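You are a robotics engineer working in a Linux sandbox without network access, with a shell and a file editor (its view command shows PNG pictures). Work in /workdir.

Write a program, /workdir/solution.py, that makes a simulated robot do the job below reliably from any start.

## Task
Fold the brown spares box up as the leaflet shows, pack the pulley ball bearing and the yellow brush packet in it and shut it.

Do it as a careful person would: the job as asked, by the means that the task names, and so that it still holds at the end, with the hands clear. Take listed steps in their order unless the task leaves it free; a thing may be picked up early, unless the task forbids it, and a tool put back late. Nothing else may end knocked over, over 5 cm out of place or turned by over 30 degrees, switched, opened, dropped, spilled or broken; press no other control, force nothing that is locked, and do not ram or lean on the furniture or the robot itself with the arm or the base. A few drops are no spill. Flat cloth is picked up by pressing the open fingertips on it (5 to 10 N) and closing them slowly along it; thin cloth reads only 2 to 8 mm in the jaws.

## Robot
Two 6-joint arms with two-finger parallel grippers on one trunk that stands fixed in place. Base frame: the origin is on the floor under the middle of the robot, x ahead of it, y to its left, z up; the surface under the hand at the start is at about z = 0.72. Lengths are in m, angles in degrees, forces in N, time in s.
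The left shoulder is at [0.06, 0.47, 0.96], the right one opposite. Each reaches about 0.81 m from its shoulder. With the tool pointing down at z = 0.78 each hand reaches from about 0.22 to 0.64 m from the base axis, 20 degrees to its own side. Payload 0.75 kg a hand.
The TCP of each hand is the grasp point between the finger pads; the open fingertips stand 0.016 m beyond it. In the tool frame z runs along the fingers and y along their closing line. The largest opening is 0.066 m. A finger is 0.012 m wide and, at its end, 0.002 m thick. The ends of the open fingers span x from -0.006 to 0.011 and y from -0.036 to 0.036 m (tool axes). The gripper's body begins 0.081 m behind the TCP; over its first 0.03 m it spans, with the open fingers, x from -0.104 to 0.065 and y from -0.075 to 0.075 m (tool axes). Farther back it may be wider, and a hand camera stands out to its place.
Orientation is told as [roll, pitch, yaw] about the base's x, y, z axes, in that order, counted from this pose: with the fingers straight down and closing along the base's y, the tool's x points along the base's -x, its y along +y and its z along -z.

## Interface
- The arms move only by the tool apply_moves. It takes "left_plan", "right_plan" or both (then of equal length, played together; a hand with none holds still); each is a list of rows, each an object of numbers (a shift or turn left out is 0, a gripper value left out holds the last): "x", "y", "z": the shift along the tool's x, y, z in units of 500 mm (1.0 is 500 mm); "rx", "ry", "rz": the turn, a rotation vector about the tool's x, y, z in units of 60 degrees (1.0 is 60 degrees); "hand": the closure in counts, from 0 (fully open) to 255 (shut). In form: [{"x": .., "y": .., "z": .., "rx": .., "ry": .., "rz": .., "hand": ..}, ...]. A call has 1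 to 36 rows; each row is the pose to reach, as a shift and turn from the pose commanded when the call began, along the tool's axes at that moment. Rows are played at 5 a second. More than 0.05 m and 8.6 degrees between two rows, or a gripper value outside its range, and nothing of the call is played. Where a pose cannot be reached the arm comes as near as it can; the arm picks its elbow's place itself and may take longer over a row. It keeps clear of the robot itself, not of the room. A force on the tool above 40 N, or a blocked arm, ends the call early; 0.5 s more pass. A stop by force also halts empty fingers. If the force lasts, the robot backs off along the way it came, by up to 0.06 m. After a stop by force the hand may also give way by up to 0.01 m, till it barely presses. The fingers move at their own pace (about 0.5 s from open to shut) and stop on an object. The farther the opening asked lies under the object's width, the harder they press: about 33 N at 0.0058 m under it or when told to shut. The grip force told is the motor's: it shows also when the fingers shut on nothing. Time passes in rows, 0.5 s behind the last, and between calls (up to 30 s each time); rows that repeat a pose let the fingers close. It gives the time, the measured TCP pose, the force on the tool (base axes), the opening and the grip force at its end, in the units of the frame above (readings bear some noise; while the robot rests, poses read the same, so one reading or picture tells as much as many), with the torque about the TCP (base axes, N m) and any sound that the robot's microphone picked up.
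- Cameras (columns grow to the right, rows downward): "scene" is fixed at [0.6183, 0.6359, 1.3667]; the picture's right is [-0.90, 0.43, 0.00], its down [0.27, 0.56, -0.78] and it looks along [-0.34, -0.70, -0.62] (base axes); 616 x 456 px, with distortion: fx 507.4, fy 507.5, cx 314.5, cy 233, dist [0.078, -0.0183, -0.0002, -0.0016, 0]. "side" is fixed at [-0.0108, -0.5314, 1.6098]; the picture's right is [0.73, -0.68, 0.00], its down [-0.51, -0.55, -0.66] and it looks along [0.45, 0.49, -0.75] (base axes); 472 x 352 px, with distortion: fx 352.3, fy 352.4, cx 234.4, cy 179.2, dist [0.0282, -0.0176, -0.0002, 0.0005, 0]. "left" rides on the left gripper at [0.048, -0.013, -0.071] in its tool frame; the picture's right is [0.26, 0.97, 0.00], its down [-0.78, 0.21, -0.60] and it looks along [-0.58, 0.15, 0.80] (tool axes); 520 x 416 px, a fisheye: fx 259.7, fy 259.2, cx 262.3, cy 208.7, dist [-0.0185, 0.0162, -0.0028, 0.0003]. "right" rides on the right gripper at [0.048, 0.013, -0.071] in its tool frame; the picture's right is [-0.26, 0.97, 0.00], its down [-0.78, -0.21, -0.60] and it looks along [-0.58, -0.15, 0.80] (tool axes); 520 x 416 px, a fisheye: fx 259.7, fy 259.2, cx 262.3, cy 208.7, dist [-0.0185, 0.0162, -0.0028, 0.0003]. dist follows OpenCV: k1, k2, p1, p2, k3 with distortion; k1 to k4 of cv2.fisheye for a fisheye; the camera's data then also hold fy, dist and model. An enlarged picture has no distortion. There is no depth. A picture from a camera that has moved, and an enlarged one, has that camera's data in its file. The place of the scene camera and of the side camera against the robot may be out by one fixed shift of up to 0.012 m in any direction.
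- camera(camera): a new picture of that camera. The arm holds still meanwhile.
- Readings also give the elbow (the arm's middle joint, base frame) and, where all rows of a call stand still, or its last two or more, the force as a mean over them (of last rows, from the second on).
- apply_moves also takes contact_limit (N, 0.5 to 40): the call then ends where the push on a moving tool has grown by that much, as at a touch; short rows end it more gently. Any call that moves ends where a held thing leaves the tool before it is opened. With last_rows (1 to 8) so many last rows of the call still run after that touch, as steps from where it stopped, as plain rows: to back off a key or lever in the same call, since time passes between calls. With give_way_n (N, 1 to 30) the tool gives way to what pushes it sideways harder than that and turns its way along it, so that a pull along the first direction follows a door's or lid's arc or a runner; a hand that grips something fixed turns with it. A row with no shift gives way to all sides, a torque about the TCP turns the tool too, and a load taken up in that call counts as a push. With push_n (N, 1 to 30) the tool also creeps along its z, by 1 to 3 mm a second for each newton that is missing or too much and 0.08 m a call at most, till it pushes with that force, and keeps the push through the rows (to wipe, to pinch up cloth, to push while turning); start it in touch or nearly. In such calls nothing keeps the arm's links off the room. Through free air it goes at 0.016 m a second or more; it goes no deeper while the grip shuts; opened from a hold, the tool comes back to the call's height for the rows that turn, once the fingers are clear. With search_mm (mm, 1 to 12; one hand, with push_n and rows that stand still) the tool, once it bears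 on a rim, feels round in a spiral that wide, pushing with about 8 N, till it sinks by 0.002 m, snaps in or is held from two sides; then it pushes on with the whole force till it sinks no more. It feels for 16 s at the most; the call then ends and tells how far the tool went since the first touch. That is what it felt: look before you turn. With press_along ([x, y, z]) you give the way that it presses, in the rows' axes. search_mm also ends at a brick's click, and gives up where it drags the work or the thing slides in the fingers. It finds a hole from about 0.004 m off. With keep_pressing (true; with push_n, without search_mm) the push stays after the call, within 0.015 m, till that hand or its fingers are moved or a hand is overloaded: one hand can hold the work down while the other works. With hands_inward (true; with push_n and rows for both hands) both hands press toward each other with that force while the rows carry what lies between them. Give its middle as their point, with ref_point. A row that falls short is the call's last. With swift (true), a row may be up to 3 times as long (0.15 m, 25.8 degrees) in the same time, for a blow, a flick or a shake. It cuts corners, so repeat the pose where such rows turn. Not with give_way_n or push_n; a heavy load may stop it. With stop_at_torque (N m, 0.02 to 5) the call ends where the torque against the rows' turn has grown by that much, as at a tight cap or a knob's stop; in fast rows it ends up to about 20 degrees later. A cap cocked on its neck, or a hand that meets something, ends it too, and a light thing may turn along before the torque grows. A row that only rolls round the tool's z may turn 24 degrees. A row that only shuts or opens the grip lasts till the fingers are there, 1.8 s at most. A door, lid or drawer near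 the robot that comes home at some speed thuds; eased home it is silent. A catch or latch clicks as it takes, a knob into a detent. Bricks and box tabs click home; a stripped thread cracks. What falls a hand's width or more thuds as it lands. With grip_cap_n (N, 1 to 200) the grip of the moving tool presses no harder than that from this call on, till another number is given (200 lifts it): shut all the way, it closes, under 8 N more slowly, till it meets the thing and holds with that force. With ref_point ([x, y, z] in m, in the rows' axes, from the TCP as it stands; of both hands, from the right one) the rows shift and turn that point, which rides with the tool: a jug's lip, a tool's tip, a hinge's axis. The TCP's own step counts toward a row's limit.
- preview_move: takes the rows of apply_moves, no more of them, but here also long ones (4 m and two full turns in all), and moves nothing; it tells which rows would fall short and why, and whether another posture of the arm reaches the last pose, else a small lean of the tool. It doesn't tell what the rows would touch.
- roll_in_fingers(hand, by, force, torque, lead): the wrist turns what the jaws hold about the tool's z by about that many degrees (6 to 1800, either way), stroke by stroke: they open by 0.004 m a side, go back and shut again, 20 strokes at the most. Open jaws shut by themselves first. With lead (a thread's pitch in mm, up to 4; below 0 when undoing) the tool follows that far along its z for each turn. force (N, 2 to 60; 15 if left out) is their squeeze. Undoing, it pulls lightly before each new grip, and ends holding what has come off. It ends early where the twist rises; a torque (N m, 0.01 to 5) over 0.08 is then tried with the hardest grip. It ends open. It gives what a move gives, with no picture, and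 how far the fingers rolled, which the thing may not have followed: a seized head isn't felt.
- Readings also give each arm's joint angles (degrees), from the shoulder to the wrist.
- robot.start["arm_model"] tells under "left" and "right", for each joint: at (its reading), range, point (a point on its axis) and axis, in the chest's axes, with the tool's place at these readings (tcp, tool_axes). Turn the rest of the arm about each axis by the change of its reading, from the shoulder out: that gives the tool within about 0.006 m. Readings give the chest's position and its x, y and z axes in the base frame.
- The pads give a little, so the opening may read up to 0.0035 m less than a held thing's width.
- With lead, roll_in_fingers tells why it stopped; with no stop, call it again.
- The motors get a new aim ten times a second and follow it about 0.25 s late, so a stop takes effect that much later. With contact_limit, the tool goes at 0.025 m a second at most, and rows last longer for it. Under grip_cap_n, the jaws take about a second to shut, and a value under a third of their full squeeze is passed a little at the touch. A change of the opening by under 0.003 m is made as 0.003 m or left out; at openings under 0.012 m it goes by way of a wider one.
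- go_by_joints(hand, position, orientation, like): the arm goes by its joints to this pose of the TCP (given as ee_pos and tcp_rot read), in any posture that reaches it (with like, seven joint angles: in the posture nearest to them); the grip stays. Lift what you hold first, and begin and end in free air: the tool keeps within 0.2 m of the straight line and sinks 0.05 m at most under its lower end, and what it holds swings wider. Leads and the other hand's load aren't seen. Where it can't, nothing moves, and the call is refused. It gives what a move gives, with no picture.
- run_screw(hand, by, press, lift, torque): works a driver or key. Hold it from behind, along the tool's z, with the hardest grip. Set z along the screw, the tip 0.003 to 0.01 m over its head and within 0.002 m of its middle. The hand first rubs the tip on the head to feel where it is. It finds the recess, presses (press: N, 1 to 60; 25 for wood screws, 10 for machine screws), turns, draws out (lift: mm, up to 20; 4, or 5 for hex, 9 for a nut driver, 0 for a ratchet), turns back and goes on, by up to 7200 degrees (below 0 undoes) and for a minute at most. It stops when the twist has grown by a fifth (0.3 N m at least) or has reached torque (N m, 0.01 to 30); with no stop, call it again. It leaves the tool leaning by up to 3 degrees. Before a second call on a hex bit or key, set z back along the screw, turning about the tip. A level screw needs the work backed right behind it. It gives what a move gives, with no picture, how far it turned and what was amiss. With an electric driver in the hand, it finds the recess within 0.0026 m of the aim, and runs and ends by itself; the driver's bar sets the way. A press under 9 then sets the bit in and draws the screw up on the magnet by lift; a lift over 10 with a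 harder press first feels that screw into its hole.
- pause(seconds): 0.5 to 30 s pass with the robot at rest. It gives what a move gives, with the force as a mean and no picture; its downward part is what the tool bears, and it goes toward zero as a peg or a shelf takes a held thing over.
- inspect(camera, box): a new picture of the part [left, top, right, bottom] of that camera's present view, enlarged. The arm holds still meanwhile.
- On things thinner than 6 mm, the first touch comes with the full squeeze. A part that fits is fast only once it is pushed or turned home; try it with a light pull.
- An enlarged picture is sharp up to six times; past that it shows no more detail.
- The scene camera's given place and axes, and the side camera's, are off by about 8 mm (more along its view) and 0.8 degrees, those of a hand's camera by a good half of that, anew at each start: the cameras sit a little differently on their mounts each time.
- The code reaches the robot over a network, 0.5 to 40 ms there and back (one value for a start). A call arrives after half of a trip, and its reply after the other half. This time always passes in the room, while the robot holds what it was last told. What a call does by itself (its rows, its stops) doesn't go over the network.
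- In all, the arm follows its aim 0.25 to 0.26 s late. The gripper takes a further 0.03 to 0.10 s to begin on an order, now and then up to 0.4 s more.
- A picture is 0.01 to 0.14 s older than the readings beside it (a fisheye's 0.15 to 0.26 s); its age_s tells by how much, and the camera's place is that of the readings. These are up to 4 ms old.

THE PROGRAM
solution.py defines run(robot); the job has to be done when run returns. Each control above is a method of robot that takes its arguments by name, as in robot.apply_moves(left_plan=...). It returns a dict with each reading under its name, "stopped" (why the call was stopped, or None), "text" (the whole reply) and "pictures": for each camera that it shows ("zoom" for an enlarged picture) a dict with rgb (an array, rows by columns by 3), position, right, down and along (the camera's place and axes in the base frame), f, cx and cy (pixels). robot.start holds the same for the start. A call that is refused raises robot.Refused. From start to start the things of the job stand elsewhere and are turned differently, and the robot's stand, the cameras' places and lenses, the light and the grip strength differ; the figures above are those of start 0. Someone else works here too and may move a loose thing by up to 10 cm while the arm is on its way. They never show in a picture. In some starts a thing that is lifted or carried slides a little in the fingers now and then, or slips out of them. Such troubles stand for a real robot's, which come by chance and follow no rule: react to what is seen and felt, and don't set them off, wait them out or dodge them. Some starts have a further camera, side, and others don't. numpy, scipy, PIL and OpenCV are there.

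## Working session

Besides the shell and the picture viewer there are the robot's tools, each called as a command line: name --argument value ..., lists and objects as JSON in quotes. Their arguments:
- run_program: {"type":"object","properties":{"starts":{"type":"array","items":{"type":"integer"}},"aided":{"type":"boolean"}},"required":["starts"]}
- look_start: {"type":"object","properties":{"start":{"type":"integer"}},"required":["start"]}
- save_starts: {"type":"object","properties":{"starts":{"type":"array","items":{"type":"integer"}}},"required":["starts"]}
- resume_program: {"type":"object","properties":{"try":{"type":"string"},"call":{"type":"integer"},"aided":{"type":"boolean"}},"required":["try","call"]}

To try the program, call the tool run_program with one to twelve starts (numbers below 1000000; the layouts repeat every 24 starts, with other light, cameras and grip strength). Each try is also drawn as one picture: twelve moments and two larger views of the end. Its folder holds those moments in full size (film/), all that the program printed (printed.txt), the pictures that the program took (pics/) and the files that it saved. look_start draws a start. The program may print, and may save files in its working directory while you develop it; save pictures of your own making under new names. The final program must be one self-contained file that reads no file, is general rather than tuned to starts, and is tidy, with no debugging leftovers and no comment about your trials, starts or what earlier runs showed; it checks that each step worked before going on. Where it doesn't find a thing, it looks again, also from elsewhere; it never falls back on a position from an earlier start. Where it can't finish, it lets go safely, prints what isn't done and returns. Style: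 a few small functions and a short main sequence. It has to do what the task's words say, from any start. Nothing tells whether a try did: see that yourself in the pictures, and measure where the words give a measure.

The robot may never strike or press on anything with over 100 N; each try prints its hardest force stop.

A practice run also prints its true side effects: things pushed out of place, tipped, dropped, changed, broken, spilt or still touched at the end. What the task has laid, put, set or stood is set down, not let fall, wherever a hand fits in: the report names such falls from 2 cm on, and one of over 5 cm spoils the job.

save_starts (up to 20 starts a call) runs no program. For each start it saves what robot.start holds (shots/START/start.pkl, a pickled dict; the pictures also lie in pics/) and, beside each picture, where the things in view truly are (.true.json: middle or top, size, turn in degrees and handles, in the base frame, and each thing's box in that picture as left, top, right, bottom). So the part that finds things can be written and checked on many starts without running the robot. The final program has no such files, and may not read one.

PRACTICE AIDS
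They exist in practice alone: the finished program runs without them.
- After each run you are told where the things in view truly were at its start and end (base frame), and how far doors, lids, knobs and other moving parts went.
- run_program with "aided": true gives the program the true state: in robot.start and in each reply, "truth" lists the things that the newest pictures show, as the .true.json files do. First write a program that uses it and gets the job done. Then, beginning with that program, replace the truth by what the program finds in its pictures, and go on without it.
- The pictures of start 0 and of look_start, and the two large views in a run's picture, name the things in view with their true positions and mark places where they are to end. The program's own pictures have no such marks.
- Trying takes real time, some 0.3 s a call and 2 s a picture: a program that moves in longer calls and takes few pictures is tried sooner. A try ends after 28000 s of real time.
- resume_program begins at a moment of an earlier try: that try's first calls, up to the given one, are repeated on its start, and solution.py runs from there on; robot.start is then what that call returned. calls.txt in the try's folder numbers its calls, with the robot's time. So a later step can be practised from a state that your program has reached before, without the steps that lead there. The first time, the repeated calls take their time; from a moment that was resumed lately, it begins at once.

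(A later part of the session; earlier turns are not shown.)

View /workdir/runs/082_start120/film.png

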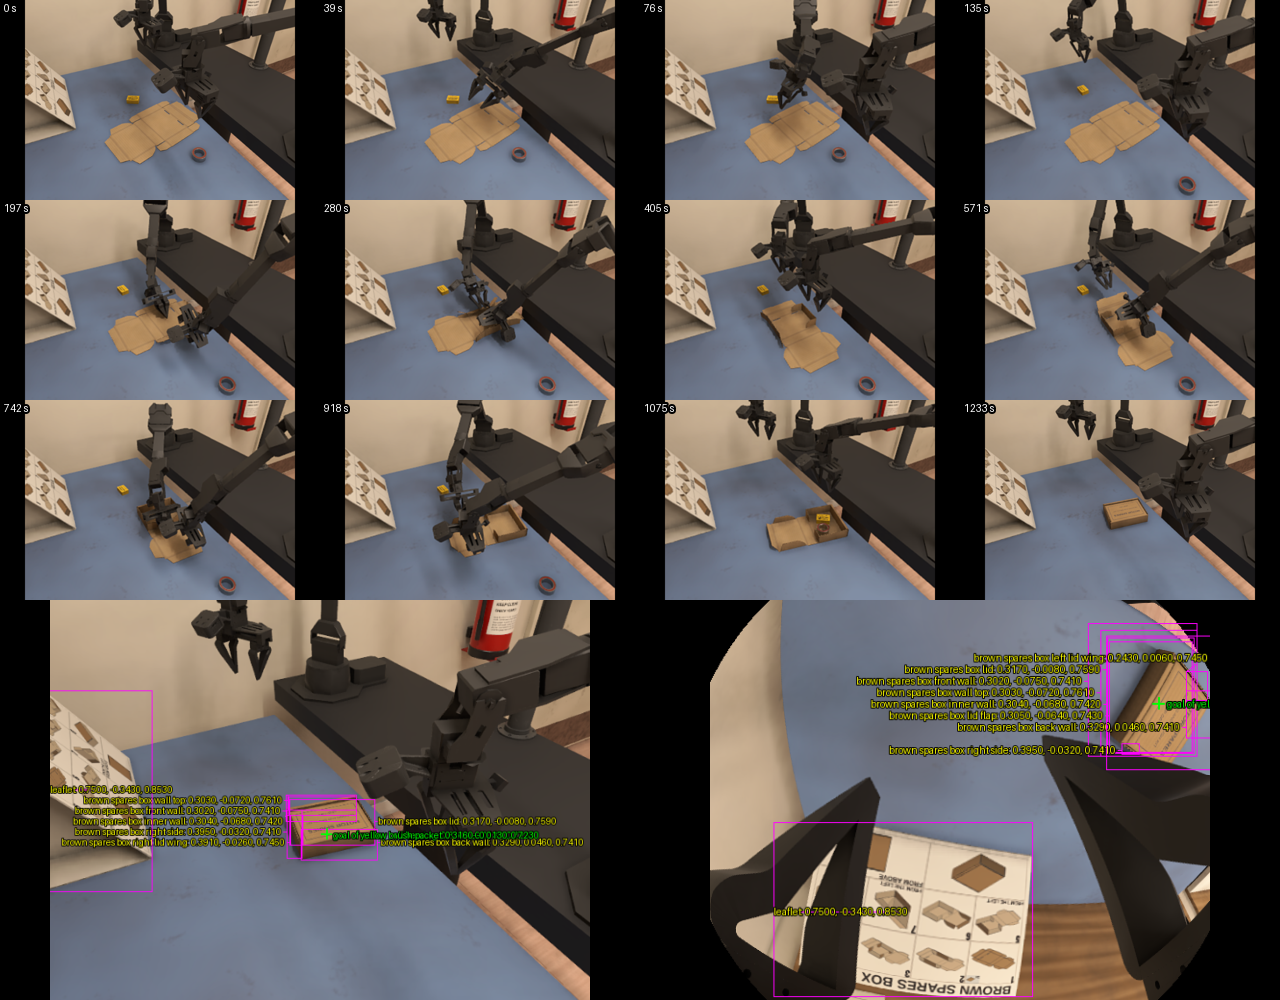

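View /workdir/runs/082_start128/film.png

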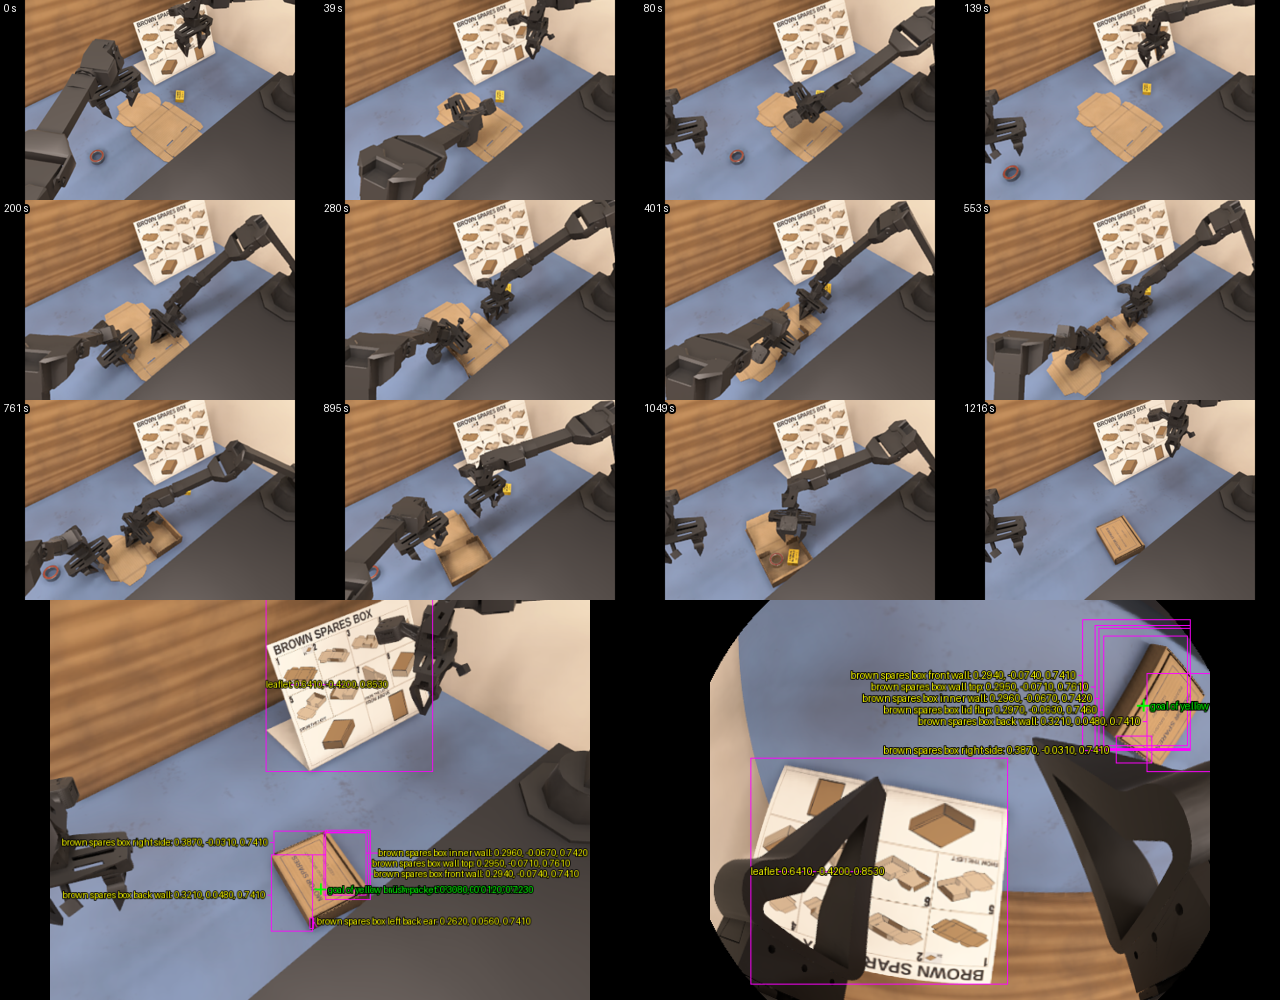

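```bash
cd /workdir; cat runs/082_start120/printed.txt; echo ----; cat runs/082_start128/printed.txt; echo
```

```text
The box is folded, packed and shut.
----
Trouble: stopped in row 10 (right hand): the force on the tool passed its limit at 40 N (the readings are from after the stop); the commanded pose is now the measured one
The box is folded, packed and shut.
```

run_program --starts '[130,131,132,133,134,135,136,137,138,140,141,142]'

```text
start 130: the program ran to its end; ended at 1218 s after 616 calls; force stops 0; side effects: none; picture: runs/083_start130/film.png
truly, at the start (base frame, m): brown spares box middle [0.331, -0.001, 0.721], turned -60.0 degrees; pulley ball bearing middle [0.319, 0.263, 0.731], turned -98.0 degrees; brown spares box inside top [0.333, -0.001, 0.723], turned -60.0 degrees; yellow brush packet middle [0.407, -0.241, 0.731], turned 50.0 degrees; brown spares box left lid wing middle [0.424, 0.157, 0.721], turned to 0.0 degrees (shut 90.0, open 0.0); brown spares box left back ear middle [0.351, 0.126, 0.721], turned to 0.0 degrees (shut 90.0, open 0.0); brown spares box right front ear middle [0.31, -0.13, 0.721], turned to -0.0 degrees (shut 90.0, open 0.0); brown spares box lid flap middle [0.53, 0.113, 0.721], turned to 0.0 degrees (shut 90.0, open 0.0); brown spares box right side middle [0.382, -0.089, 0.721], turned to 0.0 degrees (shut 90.0, open 0.0); brown spares box lid middle [0.468, 0.077, 0.721], turned to -0.0 degrees (shut 90.0, open 0.0); brown spares box front wall middle [0.261, -0.042, 0.721], turned to -0.0 degrees (shut 90.0, open 0.0); brown spares box wall top middle [0.241, -0.053, 0.721], turned to -0.0 degrees (shut 90.0, open 0.0); brown spares box back wall middle [0.402, 0.039,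 0.721], turned to -0.0 degrees (shut 90.0, open 0.0); brown spares box inner wall middle [0.221, -0.065, 0.721], turned to 0.0 degrees (shut 90.0, open 0.0); brown spares box right back ear middle [0.451, -0.049, 0.721], turned to 0.0 degrees (shut 90.0, open 0.0); brown spares box left side middle [0.281, 0.086, 0.721], turned to 0.0 degrees (shut 90.0, open 0.0)
truly, at the end (base frame, m): brown spares box middle [0.309, -0.009, 0.721], turned -13.0 degrees; pulley ball bearing middle [0.287, 0.016, 0.734], turned -11.0 degrees; brown spares box inside top [0.309, -0.007, 0.723], turned -13.0 degrees; yellow brush packet middle [0.339, -0.017, 0.734], turned 90.0 degrees; brown spares box right front ear middle [0.351, -0.079, 0.741], turned to 89.5 degrees (shut 90.0, open 0.0); brown spares box wall top middle [0.295, -0.066, 0.761], turned to 80.3 degrees (shut 90.0, open 0.0); brown spares box front wall middle [0.294, -0.069, 0.741], turned to 89.3 degrees (shut 90.0, open 0.0); brown spares box inner wall middle [0.296, -0.062, 0.742], turned to 98.5 degrees (shut 90.0, open 0.0); leaflet middle [0.675, -0.416, 0.853], turned -85.0 degrees; brown spares box lid flap middle [0.297, -0.058, 0.745], turned to 85.9 degrees (shut 90.0, open 0.0); brown spares box back wall middle [0.323, 0.052, 0.741], turned to 86.8 degrees (shut 90.0, open 0.0); brown spares box left back ear middle [0.264, 0.062, 0.741], turned to 89.2 degrees (shut 90.0, open 0.0); brown spares box right back ear middle [0.38, 0.034, 0.741], turned to 89.2 degrees (shut 90.0, open 0.0); brown spares box left front ear middle [0.239, -0.052, 0.741], turned to 89.5 degrees (shut 90.0, open 0.0); brown spares box right side middle [0.388, -0.028, 0.741], turned to 89.7 degrees (shut 90.0, open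 0.0); brown spares box right lid wing middle [0.384, -0.022, 0.746], turned to 92.6 degrees (shut 90.0, open 0.0)
truly, parts that move: brown spares box left lid wing turns from 90 (shut) to 0 (open) degrees: 0 at the start, 0 to 159.8 on the way, 94.3 at the end; brown spares box left back ear turns from 90 (shut) to 0 (open) degrees: 0 at the start, -26.4 to 150.4 on the way, 89.2 at the end; brown spares box right front ear turns from 90 (shut) to 0 (open) degrees: -0 at the start, -34.2 to 151.4 on the way, 89.5 at the end; brown spares box lid flap turns from 90 (shut) to 0 (open) degrees: 0 at the start, 0 to 116.9 on the way, 85.9 at the end; brown spares box right side turns from 90 (shut) to 0 (open) degrees: 0 at the start, 0 to 147.9 on the way, 89.7 at the end; brown spares box lid turns from 90 (shut) to 0 (open) degrees: -0 at the start, -0.3 to 93.5 on the way, 93.4 at the end; brown spares box front wall turns from 90 (shut) to 0 (open) degrees: -0 at the start, -0.3 to 90.8 on the way, 89.3 at the end; brown spares box wall top turns from 90 (shut) to 0 (open) degrees: -0 at the start, -0 to 96.8 on the way, 80.3 at the end
Trouble: the packet is no longer where it was
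The box is folded, packed and shut.

start 131: the program ran to its end; ended at 1298 s after 647 calls; force stops 0; side effects: none; picture: runs/083_start131/film.png
truly, at the start (base frame, m): brown spares box middle [0.367, -0.107, 0.721], turned -69.0 degrees; pulley ball bearing middle [0.392, 0.202, 0.731], turned -75.0 degrees; brown spares box inside top [0.368, -0.107, 0.723], turned -69.0 degrees; yellow brush packet middle [0.401, -0.275, 0.731], turned 11.0 degrees; brown spares box left side middle [0.331, -0.013, 0.721], turned to 0.0 degrees (shut 90.0, open 0.0); brown spares box left back ear middle [0.406, 0.016, 0.721], turned to 0.0 degrees (shut 90.0, open 0.0); brown spares box right side middle [0.403, -0.202, 0.721], turned to 0.0 degrees (shut 90.0, open 0.0); brown spares box right front ear middle [0.325, -0.231, 0.721], turned to -0.0 degrees (shut 90.0, open 0.0); brown spares box front wall middle [0.291, -0.136, 0.721], turned to -0.0 degrees (shut 90.0, open 0.0); brown spares box wall top middle [0.269, -0.144, 0.721], turned to -0.0 degrees (shut 90.0, open 0.0); brown spares box left front ear middle [0.254, -0.042, 0.721], turned to -0.0 degrees (shut 90.0, open 0.0); brown spares box right back ear middle [0.478, -0.173, 0.721], turned to 0.0 degrees (shut 90.0, open 0.0); brown spares box left lid wing middle [0.484, 0.035, 0.721], turned to 0.0 degrees (shut 90.0, open 0.0); brown spares box inner wall middle [0.248, -0.152, 0.721], turned to 0.0 degrees (shut 90.0, open 0.0); brown spares box back wall middle [0.443, -0.078, 0.721], turned to -0.0 degrees (shut 90.0, open 0.0); brown spares box right lid wing middle [0.549, -0.136, 0.721], turned to 0.0 degrees (shut 90.0, open 0.0)
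truly, at the end (base frame, m): brown spares box middle [0.301, -0.005, 0.721], turned -16.0 degrees; pulley ball bearing middle [0.277, 0.019, 0.734], turned 15.0 degrees; brown spares box inside top [0.301, -0.003, 0.723], turned -16.0 degrees; yellow brush packet middle [0.327, -0.021, 0.734], turned -151.0 degrees; leaflet middle [0.64, -0.423, 0.853], turned -93.0 degrees; brown spares box right front ear middle [0.34, -0.076, 0.741], turned to 89.5 degrees (shut 90.0, open 0.0); brown spares box wall top middle [0.285, -0.061, 0.761], turned to 83.1 degrees (shut 90.0, open 0.0); brown spares box front wall middle [0.284, -0.064, 0.741], turned to 89.2 degrees (shut 90.0, open 0.0); brown spares box inner wall middle [0.286, -0.057, 0.742], turned to 95.8 degrees (shut 90.0, open 0.0); brown spares box lid flap middle [0.287, -0.053, 0.745], turned to 86.0 degrees (shut 90.0, open 0.0); brown spares box left back ear middle [0.259, 0.068, 0.741], turned to 89.3 degrees (shut 90.0, open 0.0); brown spares box back wall middle [0.317, 0.056, 0.741], turned to 86.8 degrees (shut 90.0, open 0.0); brown spares box right back ear middle [0.374, 0.036, 0.741], turned to 89.2 degrees (shut 90.0, open 0.0); brown spares box right side middle [0.379, -0.027, 0.741], turned to 89.6 degrees (shut 90.0, open 0.0); brown spares box right lid wing middle [0.375, -0.021, 0.746], turned to 93.3 degrees (shut 90.0, open 0.0); brown spares box left front ear middle [0.229, -0.046, 0.741], turned to 89.5 degrees (shut 90.0, open 0.0)
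truly, parts that move: brown spares box left side turns from 90 (shut) to 0 (open) degrees: 0 at the start, -0.1 to 146.6 on the way, 88.9 at the end; brown spares box left back ear turns from 90 (shut) to 0 (open) degrees: 0 at the start, -28.3 to 150.1 on the way, 89.3 at the end; brown spares box right side turns from 90 (shut) to 0 (open) degrees: 0 at the start, 0 to 146.9 on the way, 89.6 at the end; brown spares box right front ear turns from 90 (shut) to 0 (open) degrees: -0 at the start, -29.9 to 150.6 on the way, 89.5 at the end; brown spares box front wall turns from 90 (shut) to 0 (open) degrees: -0 at the start, -0.2 to 90.8 on the way, 89.2 at the end; brown spares box wall top turns from 90 (shut) to 0 (open) degrees: -0 at the start, -0 to 102 on the way, 83.1 at the end; brown spares box left front ear turns from 90 (shut) to 0 (open) degrees: -0 at the start, -28.4 to 149.3 on the way, 89.5 at the end; brown spares box right back ear turns from 90 (shut) to 0 (open) degrees: 0 at the start, -29.9 to 151.3 on the way, 89.2 at the end
Trouble: the packet is not in the hand
The box is folded, packed and shut.

start 132: the program ran to its end; ended at 1151 s after 558 calls; force stops 0; side effects: none; picture: runs/083_start132/film.png
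truly, at the start (base frame, m): brown spares box middle [0.279, 0.065, 0.721], turned -114.0 degrees; pulley ball bearing middle [0.357, 0.327, 0.731], turned -165.0 degrees; brown spares box inside top [0.281, 0.065, 0.723], turned -114.0 degrees; yellow brush packet middle [0.418, -0.16, 0.731], turned -3.0 degrees; brown spares box right back ear middle [0.311, -0.06, 0.721], turned to 0.0 degrees (shut 90.0, open 0.0); brown spares box right lid wing middle [0.387, -0.084, 0.721], turned to 0.0 degrees (shut 90.0, open 0.0); brown spares box right side middle [0.238, -0.027, 0.721], turned to 0.0 degrees (shut 90.0, open 0.0); brown spares box back wall middle [0.353, 0.032, 0.721], turned to -0.0 degrees (shut 90.0, open 0.0); brown spares box lid middle [0.423, 0.0, 0.721], turned to -0.0 degrees (shut 90.0, open 0.0); brown spares box lid flap middle [0.488, -0.029, 0.721], turned to 0.0 degrees (shut 90.0, open 0.0); brown spares box right front ear middle [0.163, 0.007, 0.721], turned to -0.0 degrees (shut 90.0, open 0.0); brown spares box left lid wing middle [0.462, 0.083, 0.721], turned to 0.0 degrees (shut 90.0, open 0.0); brown spares box left side middle [0.321, 0.157, 0.721], turned to 0.0 degrees (shut 90.0, open 0.0); brown spares box left front ear middle [0.246, 0.191, 0.721], turned to -0.0 degrees (shut 90.0, open 0.0); brown spares box left back ear middle [0.394, 0.124, 0.721], turned to 0.0 degrees (shut 90.0, open 0.0); brown spares box front wall middle [0.205, 0.099, 0.721], turned to -0.0 degrees (shut 90.0, open 0.0)
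truly, at the end (base frame, m): brown spares box middle [0.307, -0.012, 0.721], turned -13.0 degrees; pulley ball bearing middle [0.282, 0.015, 0.734], turned -76.0 degrees; brown spares box inside top [0.307, -0.011, 0.723], turned -13.0 degrees; yellow brush packet middle [0.336, -0.022, 0.734], turned 40.0 degrees; brown spares box wall top middle [0.294, -0.069, 0.761], turned to 81.8 degrees (shut 90.0, open 0.0); brown spares box right front ear middle [0.35, -0.082, 0.741], turned to 89.5 degrees (shut 90.0, open 0.0); brown spares box front wall middle [0.293, -0.073, 0.741], turned to 89.3 degrees (shut 90.0, open 0.0); brown spares box inner wall middle [0.295, -0.066, 0.742], turned to 97.0 degrees (shut 90.0, open 0.0); brown spares box lid flap middle [0.296, -0.061, 0.743], turned to 85.3 degrees (shut 90.0, open 0.0); brown spares box back wall middle [0.32, 0.049, 0.741], turned to 86.9 degrees (shut 90.0, open 0.0); brown spares box left back ear middle [0.261, 0.058, 0.741], turned to 89.5 degrees (shut 90.0, open 0.0); brown spares box left front ear middle [0.238, -0.057, 0.741], turned to 89.5 degrees (shut 90.0, open 0.0); brown spares box right back ear middle [0.377, 0.032, 0.741], turned to 89.3 degrees (shut 90.0, open 0.0); brown spares box right side middle [0.386, -0.03, 0.741], turned to 89.9 degrees (shut 90.0, open 0.0); brown spares box right lid wing middle [0.382, -0.024, 0.745], turned to 94.9 degrees (shut 90.0, open 0.0); brown spares box lid middle [0.308, -0.005, 0.76], turned to 94.1 degrees (shut 90.0, open 0.0)
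truly, parts that move: brown spares box right back ear turns from 90 (shut) to 0 (open) degrees: 0 at the start, -28.9 to 151.1 on the way, 89.3 at the end; brown spares box right lid wing turns from 90 (shut) to 0 (open) degrees: 0 at the start, 0 to 161 on the way, 94.9 at the end; brown spares box right side turns from 90 (shut) to 0 (open) degrees: 0 at the start, -0.1 to 146.7 on the way, 89.9 at the end; brown spares box back wall turns from 90 (shut) to 0 (open) degrees: -0 at the start, -0.4 to 90.9 on the way, 86.9 at the end; brown spares box lid turns from 90 (shut) to 0 (open) degrees: -0 at the start, -0.2 to 94.1 on the way, 94.1 at the end; brown spares box lid flap turns from 90 (shut) to 0 (open) degrees: 0 at the start, 0 to 115.3 on the way, 85.3 at the end; brown spares box right front ear turns from 90 (shut) to 0 (open) degrees: -0 at the start, -28.9 to 150.3 on the way, 89.5 at the end; brown spares box left lid wing turns from 90 (shut) to 0 (open) degrees: 0 at the start, 0 to 166.1 on the way, 97.9 at the end
The box is folded, packed and shut.

start 133: the program ran to its end; ended at 207 s after 147 calls; force stops 0; side effects: none; picture: runs/083_start133/film.png
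truly, at the start (base frame, m): brown spares box middle [0.357, 0.023, 0.721], turned -123.0 degrees; pulley ball bearing middle [0.479, 0.203, 0.731], turned 75.0 degrees; brown spares box inside top [0.358, 0.023, 0.723], turned -123.0 degrees; yellow brush packet middle [0.299, -0.19, 0.731], turned -38.0 degrees; brown spares box left front ear middle [0.343, 0.153, 0.721], turned to -0.0 degrees (shut 90.0, open 0.0); brown spares box right back ear middle [0.369, -0.105, 0.721], turned to 0.0 degrees (shut 90.0, open 0.0); brown spares box front wall middle [0.289, 0.068, 0.721], turned to -0.0 degrees (shut 90.0, open 0.0); brown spares box wall top middle [0.27, 0.08, 0.721], turned to -0.0 degrees (shut 90.0, open 0.0); brown spares box right side middle [0.301, -0.061, 0.721], turned to 0.0 degrees (shut 90.0, open 0.0); brown spares box left side middle [0.412, 0.108, 0.721], turned to 0.0 degrees (shut 90.0, open 0.0); brown spares box inner wall middle [0.251, 0.093, 0.721], turned to 0.0 degrees (shut 90.0, open 0.0); brown spares box right lid wing middle [0.441, -0.14, 0.721], turned to 0.0 degrees (shut 90.0, open 0.0); brown spares box back wall middle [0.425, -0.021, 0.721], turned to -0.0 degrees (shut 90.0, open 0.0); brown spares box right front ear middle [0.233, -0.016, 0.721], turned to -0.0 degrees (shut 90.0, open 0.0); brown spares box lid middle [0.488, -0.063, 0.721], turned to -0.0 degrees (shut 90.0, open 0.0); brown spares box left back ear middle [0.479, 0.064, 0.721], turned to 0.0 degrees (shut 90.0, open 0.0)
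truly, at the end (base frame, m): brown spares box middle [0.357, 0.023, 0.721], turned -123.0 degrees; pulley ball bearing middle [0.525, 0.334, 0.731], turned 75.0 degrees; brown spares box inside top [0.358, 0.023, 0.723], turned -123.0 degrees; yellow brush packet middle [0.223, -0.21, 0.731], turned -41.0 degrees; brown spares box left front ear middle [0.343, 0.153, 0.721], turned to -0.0 degrees (shut 90.0, open 0.0); brown spares box right lid wing middle [0.441, -0.14, 0.721], turned to 0.0 degrees (shut 90.0, open 0.0); brown spares box right back ear middle [0.369, -0.105, 0.721], turned to 0.0 degrees (shut 90.0, open 0.0); brown spares box left side middle [0.412, 0.108, 0.721], turned to 0.0 degrees (shut 90.0, open 0.0); brown spares box inner wall middle [0.251, 0.093, 0.721], turned to 0.0 degrees (shut 90.0, open 0.0); brown spares box wall top middle [0.27, 0.08, 0.721], turned to -0.0 degrees (shut 90.0, open 0.0); brown spares box front wall middle [0.289, 0.068, 0.721], turned to -0.0 degrees (shut 90.0, open 0.0); brown spares box right side middle [0.301, -0.061, 0.721], turned to 0.0 degrees (shut 90.0, open 0.0); brown spares box lid flap middle [0.548, -0.102, 0.721], turned to 0.0 degrees (shut 90.0, open 0.0); brown spares box left back ear middle [0.479, 0.064, 0.721], turned to 0.0 degrees (shut 90.0, open 0.0); brown spares box lid middle [0.488, -0.063, 0.721], turned to -0.0 degrees (shut 90.0, open 0.0); brown spares box back wall middle [0.425, -0.021, 0.721], turned to -0.0 degrees (shut 90.0, open 0.0)
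truly, parts that move: brown spares box left front ear turns from 90 (shut) to 0 (open) degrees: -0 at the start, -0 to -0 on the way, -0 at the end; brown spares box right back ear turns from 90 (shut) to 0 (open) degrees: 0 at the start, 0 to 0 on the way, 0 at the end; brown spares box front wall turns from 90 (shut) to 0 (open) degrees: -0 at the start, -0 to -0 on the way, -0 at the end; brown spares box wall top turns from 90 (shut) to 0 (open) degrees: -0 at the start, -0 to -0 on the way, -0 at the end; brown spares box right side turns from 90 (shut) to 0 (open) degrees: 0 at the start, 0 to 0 on the way, 0 at the end; brown spares box left side turns from 90 (shut) to 0 (open) degrees: 0 at the start, 0 to 0 on the way, 0 at the end; brown spares box inner wall turns from 90 (shut) to 0 (open) degrees: 0 at the start, 0 to 0 on the way, 0 at the end; brown spares box right lid wing turns from 90 (shut) to 0 (open) degrees: 0 at the start, 0 to 0 on the way, 0 at the end
Trouble: the packet is not in the hand
Trouble: no hand can get there
Trouble: no hand can get there
Trouble: no hand can get there
Trouble: no hand can get there
Trouble: no hand can get there
Trouble: no hand can get there
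Trouble: no hand can get there
Trouble: no hand can get there
Not done: set the packet aside, fold up the left side, fold up the right side, fold in the left front ear, fold in the left back ear, fold in the right front ear, fold in the right back ear, fold up the front wall, roll the inner wall in, fold up the flap, fold up the right wing, fold up the left wing, pack the bearing, pack the packet, raise the lid, shut the lid

start 134: the program ran to its end; ended at 1168 s after 572 calls; force stops 0; side effects: none; picture: runs/083_start134/film.png
truly, at the start (base frame, m): brown spares box middle [0.354, -0.036, 0.721], turned -110.0 degrees; pulley ball bearing middle [0.239, 0.162, 0.731], turned 176.0 degrees; brown spares box inside top [0.356, -0.036, 0.723], turned -110.0 degrees; yellow brush packet middle [0.413, -0.212, 0.731], turned 42.0 degrees; brown spares box left front ear middle [0.31, 0.087, 0.721], turned to -0.0 degrees (shut 90.0, open 0.0); brown spares box left side middle [0.388, 0.06, 0.721], turned to 0.0 degrees (shut 90.0, open 0.0); brown spares box front wall middle [0.278, -0.008, 0.721], turned to -0.0 degrees (shut 90.0, open 0.0); brown spares box wall top middle [0.256, -0.001, 0.721], turned to -0.0 degrees (shut 90.0, open 0.0); brown spares box inner wall middle [0.235, 0.007, 0.721], turned to 0.0 degrees (shut 90.0, open 0.0); brown spares box left back ear middle [0.464, 0.032, 0.721], turned to 0.0 degrees (shut 90.0, open 0.0); brown spares box right side middle [0.32, -0.131, 0.721], turned to 0.0 degrees (shut 90.0, open 0.0); brown spares box right back ear middle [0.396, -0.158, 0.721], turned to 0.0 degrees (shut 90.0, open 0.0); brown spares box right front ear middle [0.243, -0.103, 0.721], turned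 to -0.0 degrees (shut 90.0, open 0.0); brown spares box back wall middle [0.431, -0.063, 0.721], turned to -0.0 degrees (shut 90.0, open 0.0); brown spares box right lid wing middle [0.474, -0.175, 0.721], turned to 0.0 degrees (shut 90.0, open 0.0); brown spares box left lid wing middle [0.535, -0.004, 0.721], turned to 0.0 degrees (shut 90.0, open 0.0)
truly, at the end (base frame, m): brown spares box middle [0.309, -0.011, 0.721], turned -13.0 degrees; pulley ball bearing middle [0.285, 0.015, 0.734], turned -97.0 degrees; brown spares box inside top [0.31, -0.01, 0.723], turned -13.0 degrees; yellow brush packet middle [0.343, -0.02, 0.734], turned 83.0 degrees; brown spares box wall top middle [0.296, -0.068, 0.761], turned to 83.5 degrees (shut 90.0, open 0.0); brown spares box front wall middle [0.296, -0.072, 0.741], turned to 89.2 degrees (shut 90.0, open 0.0); brown spares box inner wall middle [0.297, -0.065, 0.742], turned to 95.4 degrees (shut 90.0, open 0.0); brown spares box lid flap middle [0.298, -0.06, 0.743], turned to 85.1 degrees (shut 90.0, open 0.0); brown spares box back wall middle [0.323, 0.05, 0.741], turned to 86.9 degrees (shut 90.0, open 0.0); brown spares box left back ear middle [0.264, 0.059, 0.741], turned to 89.2 degrees (shut 90.0, open 0.0); brown spares box left front ear middle [0.24, -0.056, 0.741], turned to 89.5 degrees (shut 90.0, open 0.0); leaflet middle [0.696, -0.347, 0.853], turned -106.0 degrees; brown spares box right back ear middle [0.38, 0.033, 0.741], turned to 89.3 degrees (shut 90.0, open 0.0); brown spares box right side middle [0.389, -0.029, 0.741], turned to 90.4 degrees (shut 90.0, open 0.0); brown spares box lid middle [0.311, -0.004, 0.759], turned to 94.2 degrees (shut 90.0, open 0.0); brown spares box left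 lid wing middle [0.237, 0.01, 0.745], turned to 95.6 degrees (shut 90.0, open 0.0)
truly, parts that move: brown spares box left front ear turns from 90 (shut) to 0 (open) degrees: -0 at the start, -27.9 to 149.7 on the way, 89.5 at the end; brown spares box left side turns from 90 (shut) to 0 (open) degrees: 0 at the start, -0.1 to 146.3 on the way, 89.4 at the end; brown spares box front wall turns from 90 (shut) to 0 (open) degrees: -0 at the start, -0.2 to 90.8 on the way, 89.2 at the end; brown spares box wall top turns from 90 (shut) to 0 (open) degrees: -0 at the start, -0 to 97.4 on the way, 83.5 at the end; brown spares box inner wall turns from 90 (shut) to 0 (open) degrees: 0 at the start, 0 to 112.4 on the way, 95.4 at the end; brown spares box left back ear turns from 90 (shut) to 0 (open) degrees: 0 at the start, -27.9 to 150.5 on the way, 89.2 at the end; brown spares box right side turns from 90 (shut) to 0 (open) degrees: 0 at the start, -0.1 to 146.6 on the way, 90.4 at the end; brown spares box right back ear turns from 90 (shut) to 0 (open) degrees: 0 at the start, -28.4 to 151.3 on the way, 89.3 at the end
The box is folded, packed and shut.

start 135: the program ran to its end; ended at 1211 s after 608 calls; force stops 0; side effects: none; picture: runs/083_start135/film.png
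truly, at the start (base frame, m): brown spares box middle [0.316, -0.063, 0.721], turned -110.0 degrees; pulley ball bearing middle [0.312, 0.137, 0.731], turned -77.0 degrees; brown spares box inside top [0.317, -0.063, 0.723], turned -110.0 degrees; yellow brush packet middle [0.367, -0.257, 0.731], turned 74.0 degrees; brown spares box left side middle [0.351, 0.032, 0.721], turned to 0.0 degrees (shut 90.0, open 0.0); brown spares box left front ear middle [0.274, 0.061, 0.721], turned to -0.0 degrees (shut 90.0, open 0.0); brown spares box left back ear middle [0.426, 0.004, 0.721], turned to 0.0 degrees (shut 90.0, open 0.0); brown spares box front wall middle [0.239, -0.034, 0.721], turned to -0.0 degrees (shut 90.0, open 0.0); brown spares box wall top middle [0.218, -0.026, 0.721], turned to -0.0 degrees (shut 90.0, open 0.0); brown spares box right back ear middle [0.356, -0.185, 0.721], turned to 0.0 degrees (shut 90.0, open 0.0); brown spares box back wall middle [0.392, -0.091, 0.721], turned to -0.0 degrees (shut 90.0, open 0.0); brown spares box inner wall middle [0.197, -0.019, 0.721], turned to 0.0 degrees (shut 90.0, open 0.0); brown spares box right lid wing middle [0.434, -0.204, 0.721], turned to 0.0 degrees (shut 90.0, open 0.0); brown spares box left lid wing middle [0.497, -0.033, 0.721], turned to 0.0 degrees (shut 90.0, open 0.0); brown spares box right side middle [0.28, -0.158, 0.721], turned to 0.0 degrees (shut 90.0, open 0.0); brown spares box lid middle [0.463, -0.118, 0.721], turned to -0.0 degrees (shut 90.0, open 0.0)
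truly, at the end (base frame, m): brown spares box middle [0.315, -0.013, 0.721], turned -14.0 degrees; pulley ball bearing middle [0.288, 0.015, 0.734], turned 12.0 degrees; brown spares box inside top [0.315, -0.011, 0.723], turned -14.0 degrees; yellow brush packet middle [0.342, -0.02, 0.734], turned -146.0 degrees; brown spares box right front ear middle [0.356, -0.083, 0.741], turned to 89.5 degrees (shut 90.0, open 0.0); brown spares box wall top middle [0.3, -0.069, 0.761], turned to 82.1 degrees (shut 90.0, open 0.0); brown spares box front wall middle [0.299, -0.073, 0.741], turned to 89.3 degrees (shut 90.0, open 0.0); brown spares box inner wall middle [0.301, -0.066, 0.742], turned to 96.8 degrees (shut 90.0, open 0.0); brown spares box lid flap middle [0.302, -0.061, 0.745], turned to 85.8 degrees (shut 90.0, open 0.0); brown spares box back wall middle [0.33, 0.048, 0.741], turned to 86.8 degrees (shut 90.0, open 0.0); brown spares box left back ear middle [0.271, 0.059, 0.741], turned to 89.2 degrees (shut 90.0, open 0.0); brown spares box left front ear middle [0.245, -0.055, 0.741], turned to 89.5 degrees (shut 90.0, open 0.0); brown spares box right back ear middle [0.387, 0.029, 0.741], turned to 89.2 degrees (shut 90.0, open 0.0); brown spares box right side middle [0.394, -0.033, 0.741], turned to 89.4 degrees (shut 90.0, open 0.0); brown spares box right lid wing middle [0.389, -0.027, 0.746], turned to 94.8 degrees (shut 90.0, open 0.0); leaflet middle [0.714, -0.367, 0.853], turned -91.0 degrees
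truly, parts that move: brown spares box left side turns from 90 (shut) to 0 (open) degrees: 0 at the start, 0 to 146.2 on the way, 89.1 at the end; brown spares box left front ear turns from 90 (shut) to 0 (open) degrees: -0 at the start, -27.9 to 150 on the way, 89.5 at the end; brown spares box left back ear turns from 90 (shut) to 0 (open) degrees: 0 at the start, -27.9 to 150.6 on the way, 89.2 at the end; brown spares box front wall turns from 90 (shut) to 0 (open) degrees: -0 at the start, -0.2 to 90.9 on the way, 89.3 at the end; brown spares box wall top turns from 90 (shut) to 0 (open) degrees: -0 at the start, -0 to 107.7 on the way, 82.1 at the end; brown spares box right back ear turns from 90 (shut) to 0 (open) degrees: 0 at the start, -38.8 to 150.3 on the way, 89.2 at the end; brown spares box back wall turns from 90 (shut) to 0 (open) degrees: -0 at the start, -0.2 to 90.9 on the way, 86.8 at the end; brown spares box inner wall turns from 90 (shut) to 0 (open) degrees: 0 at the start, -0.8 to 118 on the way, 96.8 at the end
The box is folded, packed and shut.

start 136: the program ran to its end; ended at 1132 s after 564 calls; force stops 0; side effects: none; picture: runs/083_start136/film.png
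truly, at the start (base frame, m): brown spares box middle [0.357, 0.028, 0.721], turned -75.0 degrees; pulley ball bearing middle [0.446, 0.229, 0.731], turned 38.0 degrees; brown spares box inside top [0.359, 0.028, 0.723], turned -75.0 degrees; yellow brush packet middle [0.343, -0.221, 0.731], turned 172.0 degrees; brown spares box right front ear middle [0.304, -0.091, 0.721], turned to -0.0 degrees (shut 90.0, open 0.0); brown spares box right side middle [0.383, -0.07, 0.721], turned to 0.0 degrees (shut 90.0, open 0.0); brown spares box front wall middle [0.279, 0.007, 0.721], turned to -0.0 degrees (shut 90.0, open 0.0); brown spares box right back ear middle [0.461, -0.049, 0.721], turned to 0.0 degrees (shut 90.0, open 0.0); brown spares box wall top middle [0.256, 0.001, 0.721], turned to -0.0 degrees (shut 90.0, open 0.0); brown spares box inner wall middle [0.235, -0.005, 0.721], turned to 0.0 degrees (shut 90.0, open 0.0); brown spares box back wall middle [0.436, 0.049, 0.721], turned to -0.0 degrees (shut 90.0, open 0.0); brown spares box left back ear middle [0.409, 0.146, 0.721], turned to 0.0 degrees (shut 90.0, open 0.0); brown spares box left side middle [0.331, 0.125, 0.721], turned to 0.0 degrees (shut 90.0, open 0.0); brown spares box right lid wing middle [0.535, -0.019, 0.721], turned to 0.0 degrees (shut 90.0, open 0.0); brown spares box left lid wing middle [0.488, 0.157, 0.721], turned to 0.0 degrees (shut 90.0, open 0.0); brown spares box left front ear middle [0.251, 0.104, 0.721], turned to -0.0 degrees (shut 90.0, open 0.0)
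truly, at the end (base frame, m): brown spares box middle [0.307, -0.009, 0.721], turned -13.0 degrees; pulley ball bearing middle [0.279, 0.014, 0.734], turned 125.0 degrees; brown spares box inside top [0.307, -0.007, 0.723], turned -13.0 degrees; brown spares box right front ear middle [0.349, -0.078, 0.741], turned to 89.5 degrees (shut 90.0, open 0.0); brown spares box wall top middle [0.293, -0.066, 0.761], turned to 83.8 degrees (shut 90.0, open 0.0); brown spares box front wall middle [0.293, -0.069, 0.741], turned to 89.2 degrees (shut 90.0, open 0.0); brown spares box inner wall middle [0.294, -0.062, 0.742], turned to 95.0 degrees (shut 90.0, open 0.0); brown spares box lid flap middle [0.295, -0.058, 0.744], turned to 85.5 degrees (shut 90.0, open 0.0); brown spares box back wall middle [0.321, 0.052, 0.741], turned to 86.8 degrees (shut 90.0, open 0.0); brown spares box left back ear middle [0.262, 0.062, 0.741], turned to 89.4 degrees (shut 90.0, open 0.0); brown spares box left front ear middle [0.237, -0.052, 0.741], turned to 89.5 degrees (shut 90.0, open 0.0); brown spares box right side middle [0.386, -0.027, 0.741], turned to 90.9 degrees (shut 90.0, open 0.0); brown spares box lid middle [0.308, -0.002, 0.76], turned to 93.8 degrees (shut 90.0, open 0.0); leaflet middle [0.727, -0.234, 0.853], turned -91.0 degrees; brown spares box left lid wing middle [0.234, 0.013, 0.746], turned to 96.5 degrees (shut 90.0, open 0.0); brown spares box left side middle [0.227, 0.01, 0.741], turned to 89.1 degrees (shut 90.0, open 0.0)
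truly, parts that move: brown spares box right front ear turns from 90 (shut) to 0 (open) degrees: -0 at the start, -31.5 to 149.7 on the way, 89.5 at the end; brown spares box right side turns from 90 (shut) to 0 (open) degrees: 0 at the start, -0.1 to 147.2 on the way, 90.9 at the end; brown spares box front wall turns from 90 (shut) to 0 (open) degrees: -0 at the start, -0.2 to 90.7 on the way, 89.2 at the end; brown spares box right back ear turns from 90 (shut) to 0 (open) degrees: 0 at the start, -31.4 to 150.8 on the way, 89.3 at the end; brown spares box wall top turns from 90 (shut) to 0 (open) degrees: -0 at the start, -0 to 97.4 on the way, 83.8 at the end; brown spares box inner wall turns from 90 (shut) to 0 (open) degrees: 0 at the start, -0.1 to 118.6 on the way, 95 at the end; brown spares box back wall turns from 90 (shut) to 0 (open) degrees: -0 at the start, -0.3 to 90.8 on the way, 86.8 at the end; brown spares box left back ear turns from 90 (shut) to 0 (open) degrees: 0 at the start, -26.7 to 150.1 on the way, 89.4 at the end
The box is folded, packed and shut.

start 137: the program ran to its end; ended at 1210 s after 601 calls; force stops 0; side effects: none; picture: runs/083_start137/film.png
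truly, at the start (base frame, m): brown spares box middle [0.329, -0.014, 0.721], turned -71.0 degrees; pulley ball bearing middle [0.457, 0.315, 0.731], turned 86.0 degrees; brown spares box inside top [0.33, -0.013, 0.723], turned -71.0 degrees; yellow brush packet middle [0.417, -0.285, 0.731], turned 137.0 degrees; brown spares box right side middle [0.361, -0.11, 0.721], turned to 0.0 degrees (shut 90.0, open 0.0); brown spares box right front ear middle [0.283, -0.136, 0.721], turned to -0.0 degrees (shut 90.0, open 0.0); brown spares box right back ear middle [0.437, -0.084, 0.721], turned to 0.0 degrees (shut 90.0, open 0.0); brown spares box front wall middle [0.251, -0.04, 0.721], turned to -0.0 degrees (shut 90.0, open 0.0); brown spares box right lid wing middle [0.509, -0.049, 0.721], turned to 0.0 degrees (shut 90.0, open 0.0); brown spares box wall top middle [0.23, -0.047, 0.721], turned to -0.0 degrees (shut 90.0, open 0.0); brown spares box back wall middle [0.406, 0.012, 0.721], turned to -0.0 degrees (shut 90.0, open 0.0); brown spares box inner wall middle [0.208, -0.054, 0.721], turned to 0.0 degrees (shut 90.0, open 0.0); brown spares box left back ear middle [0.373, 0.107, 0.721], turned to 0.0 degrees (shut 90.0, open 0.0); brown spares box left side middle [0.296, 0.082, 0.721], turned to 0.0 degrees (shut 90.0, open 0.0); brown spares box lid middle [0.478, 0.036, 0.721], turned to -0.0 degrees (shut 90.0, open 0.0); brown spares box left lid wing middle [0.451, 0.123, 0.721], turned to 0.0 degrees (shut 90.0, open 0.0)
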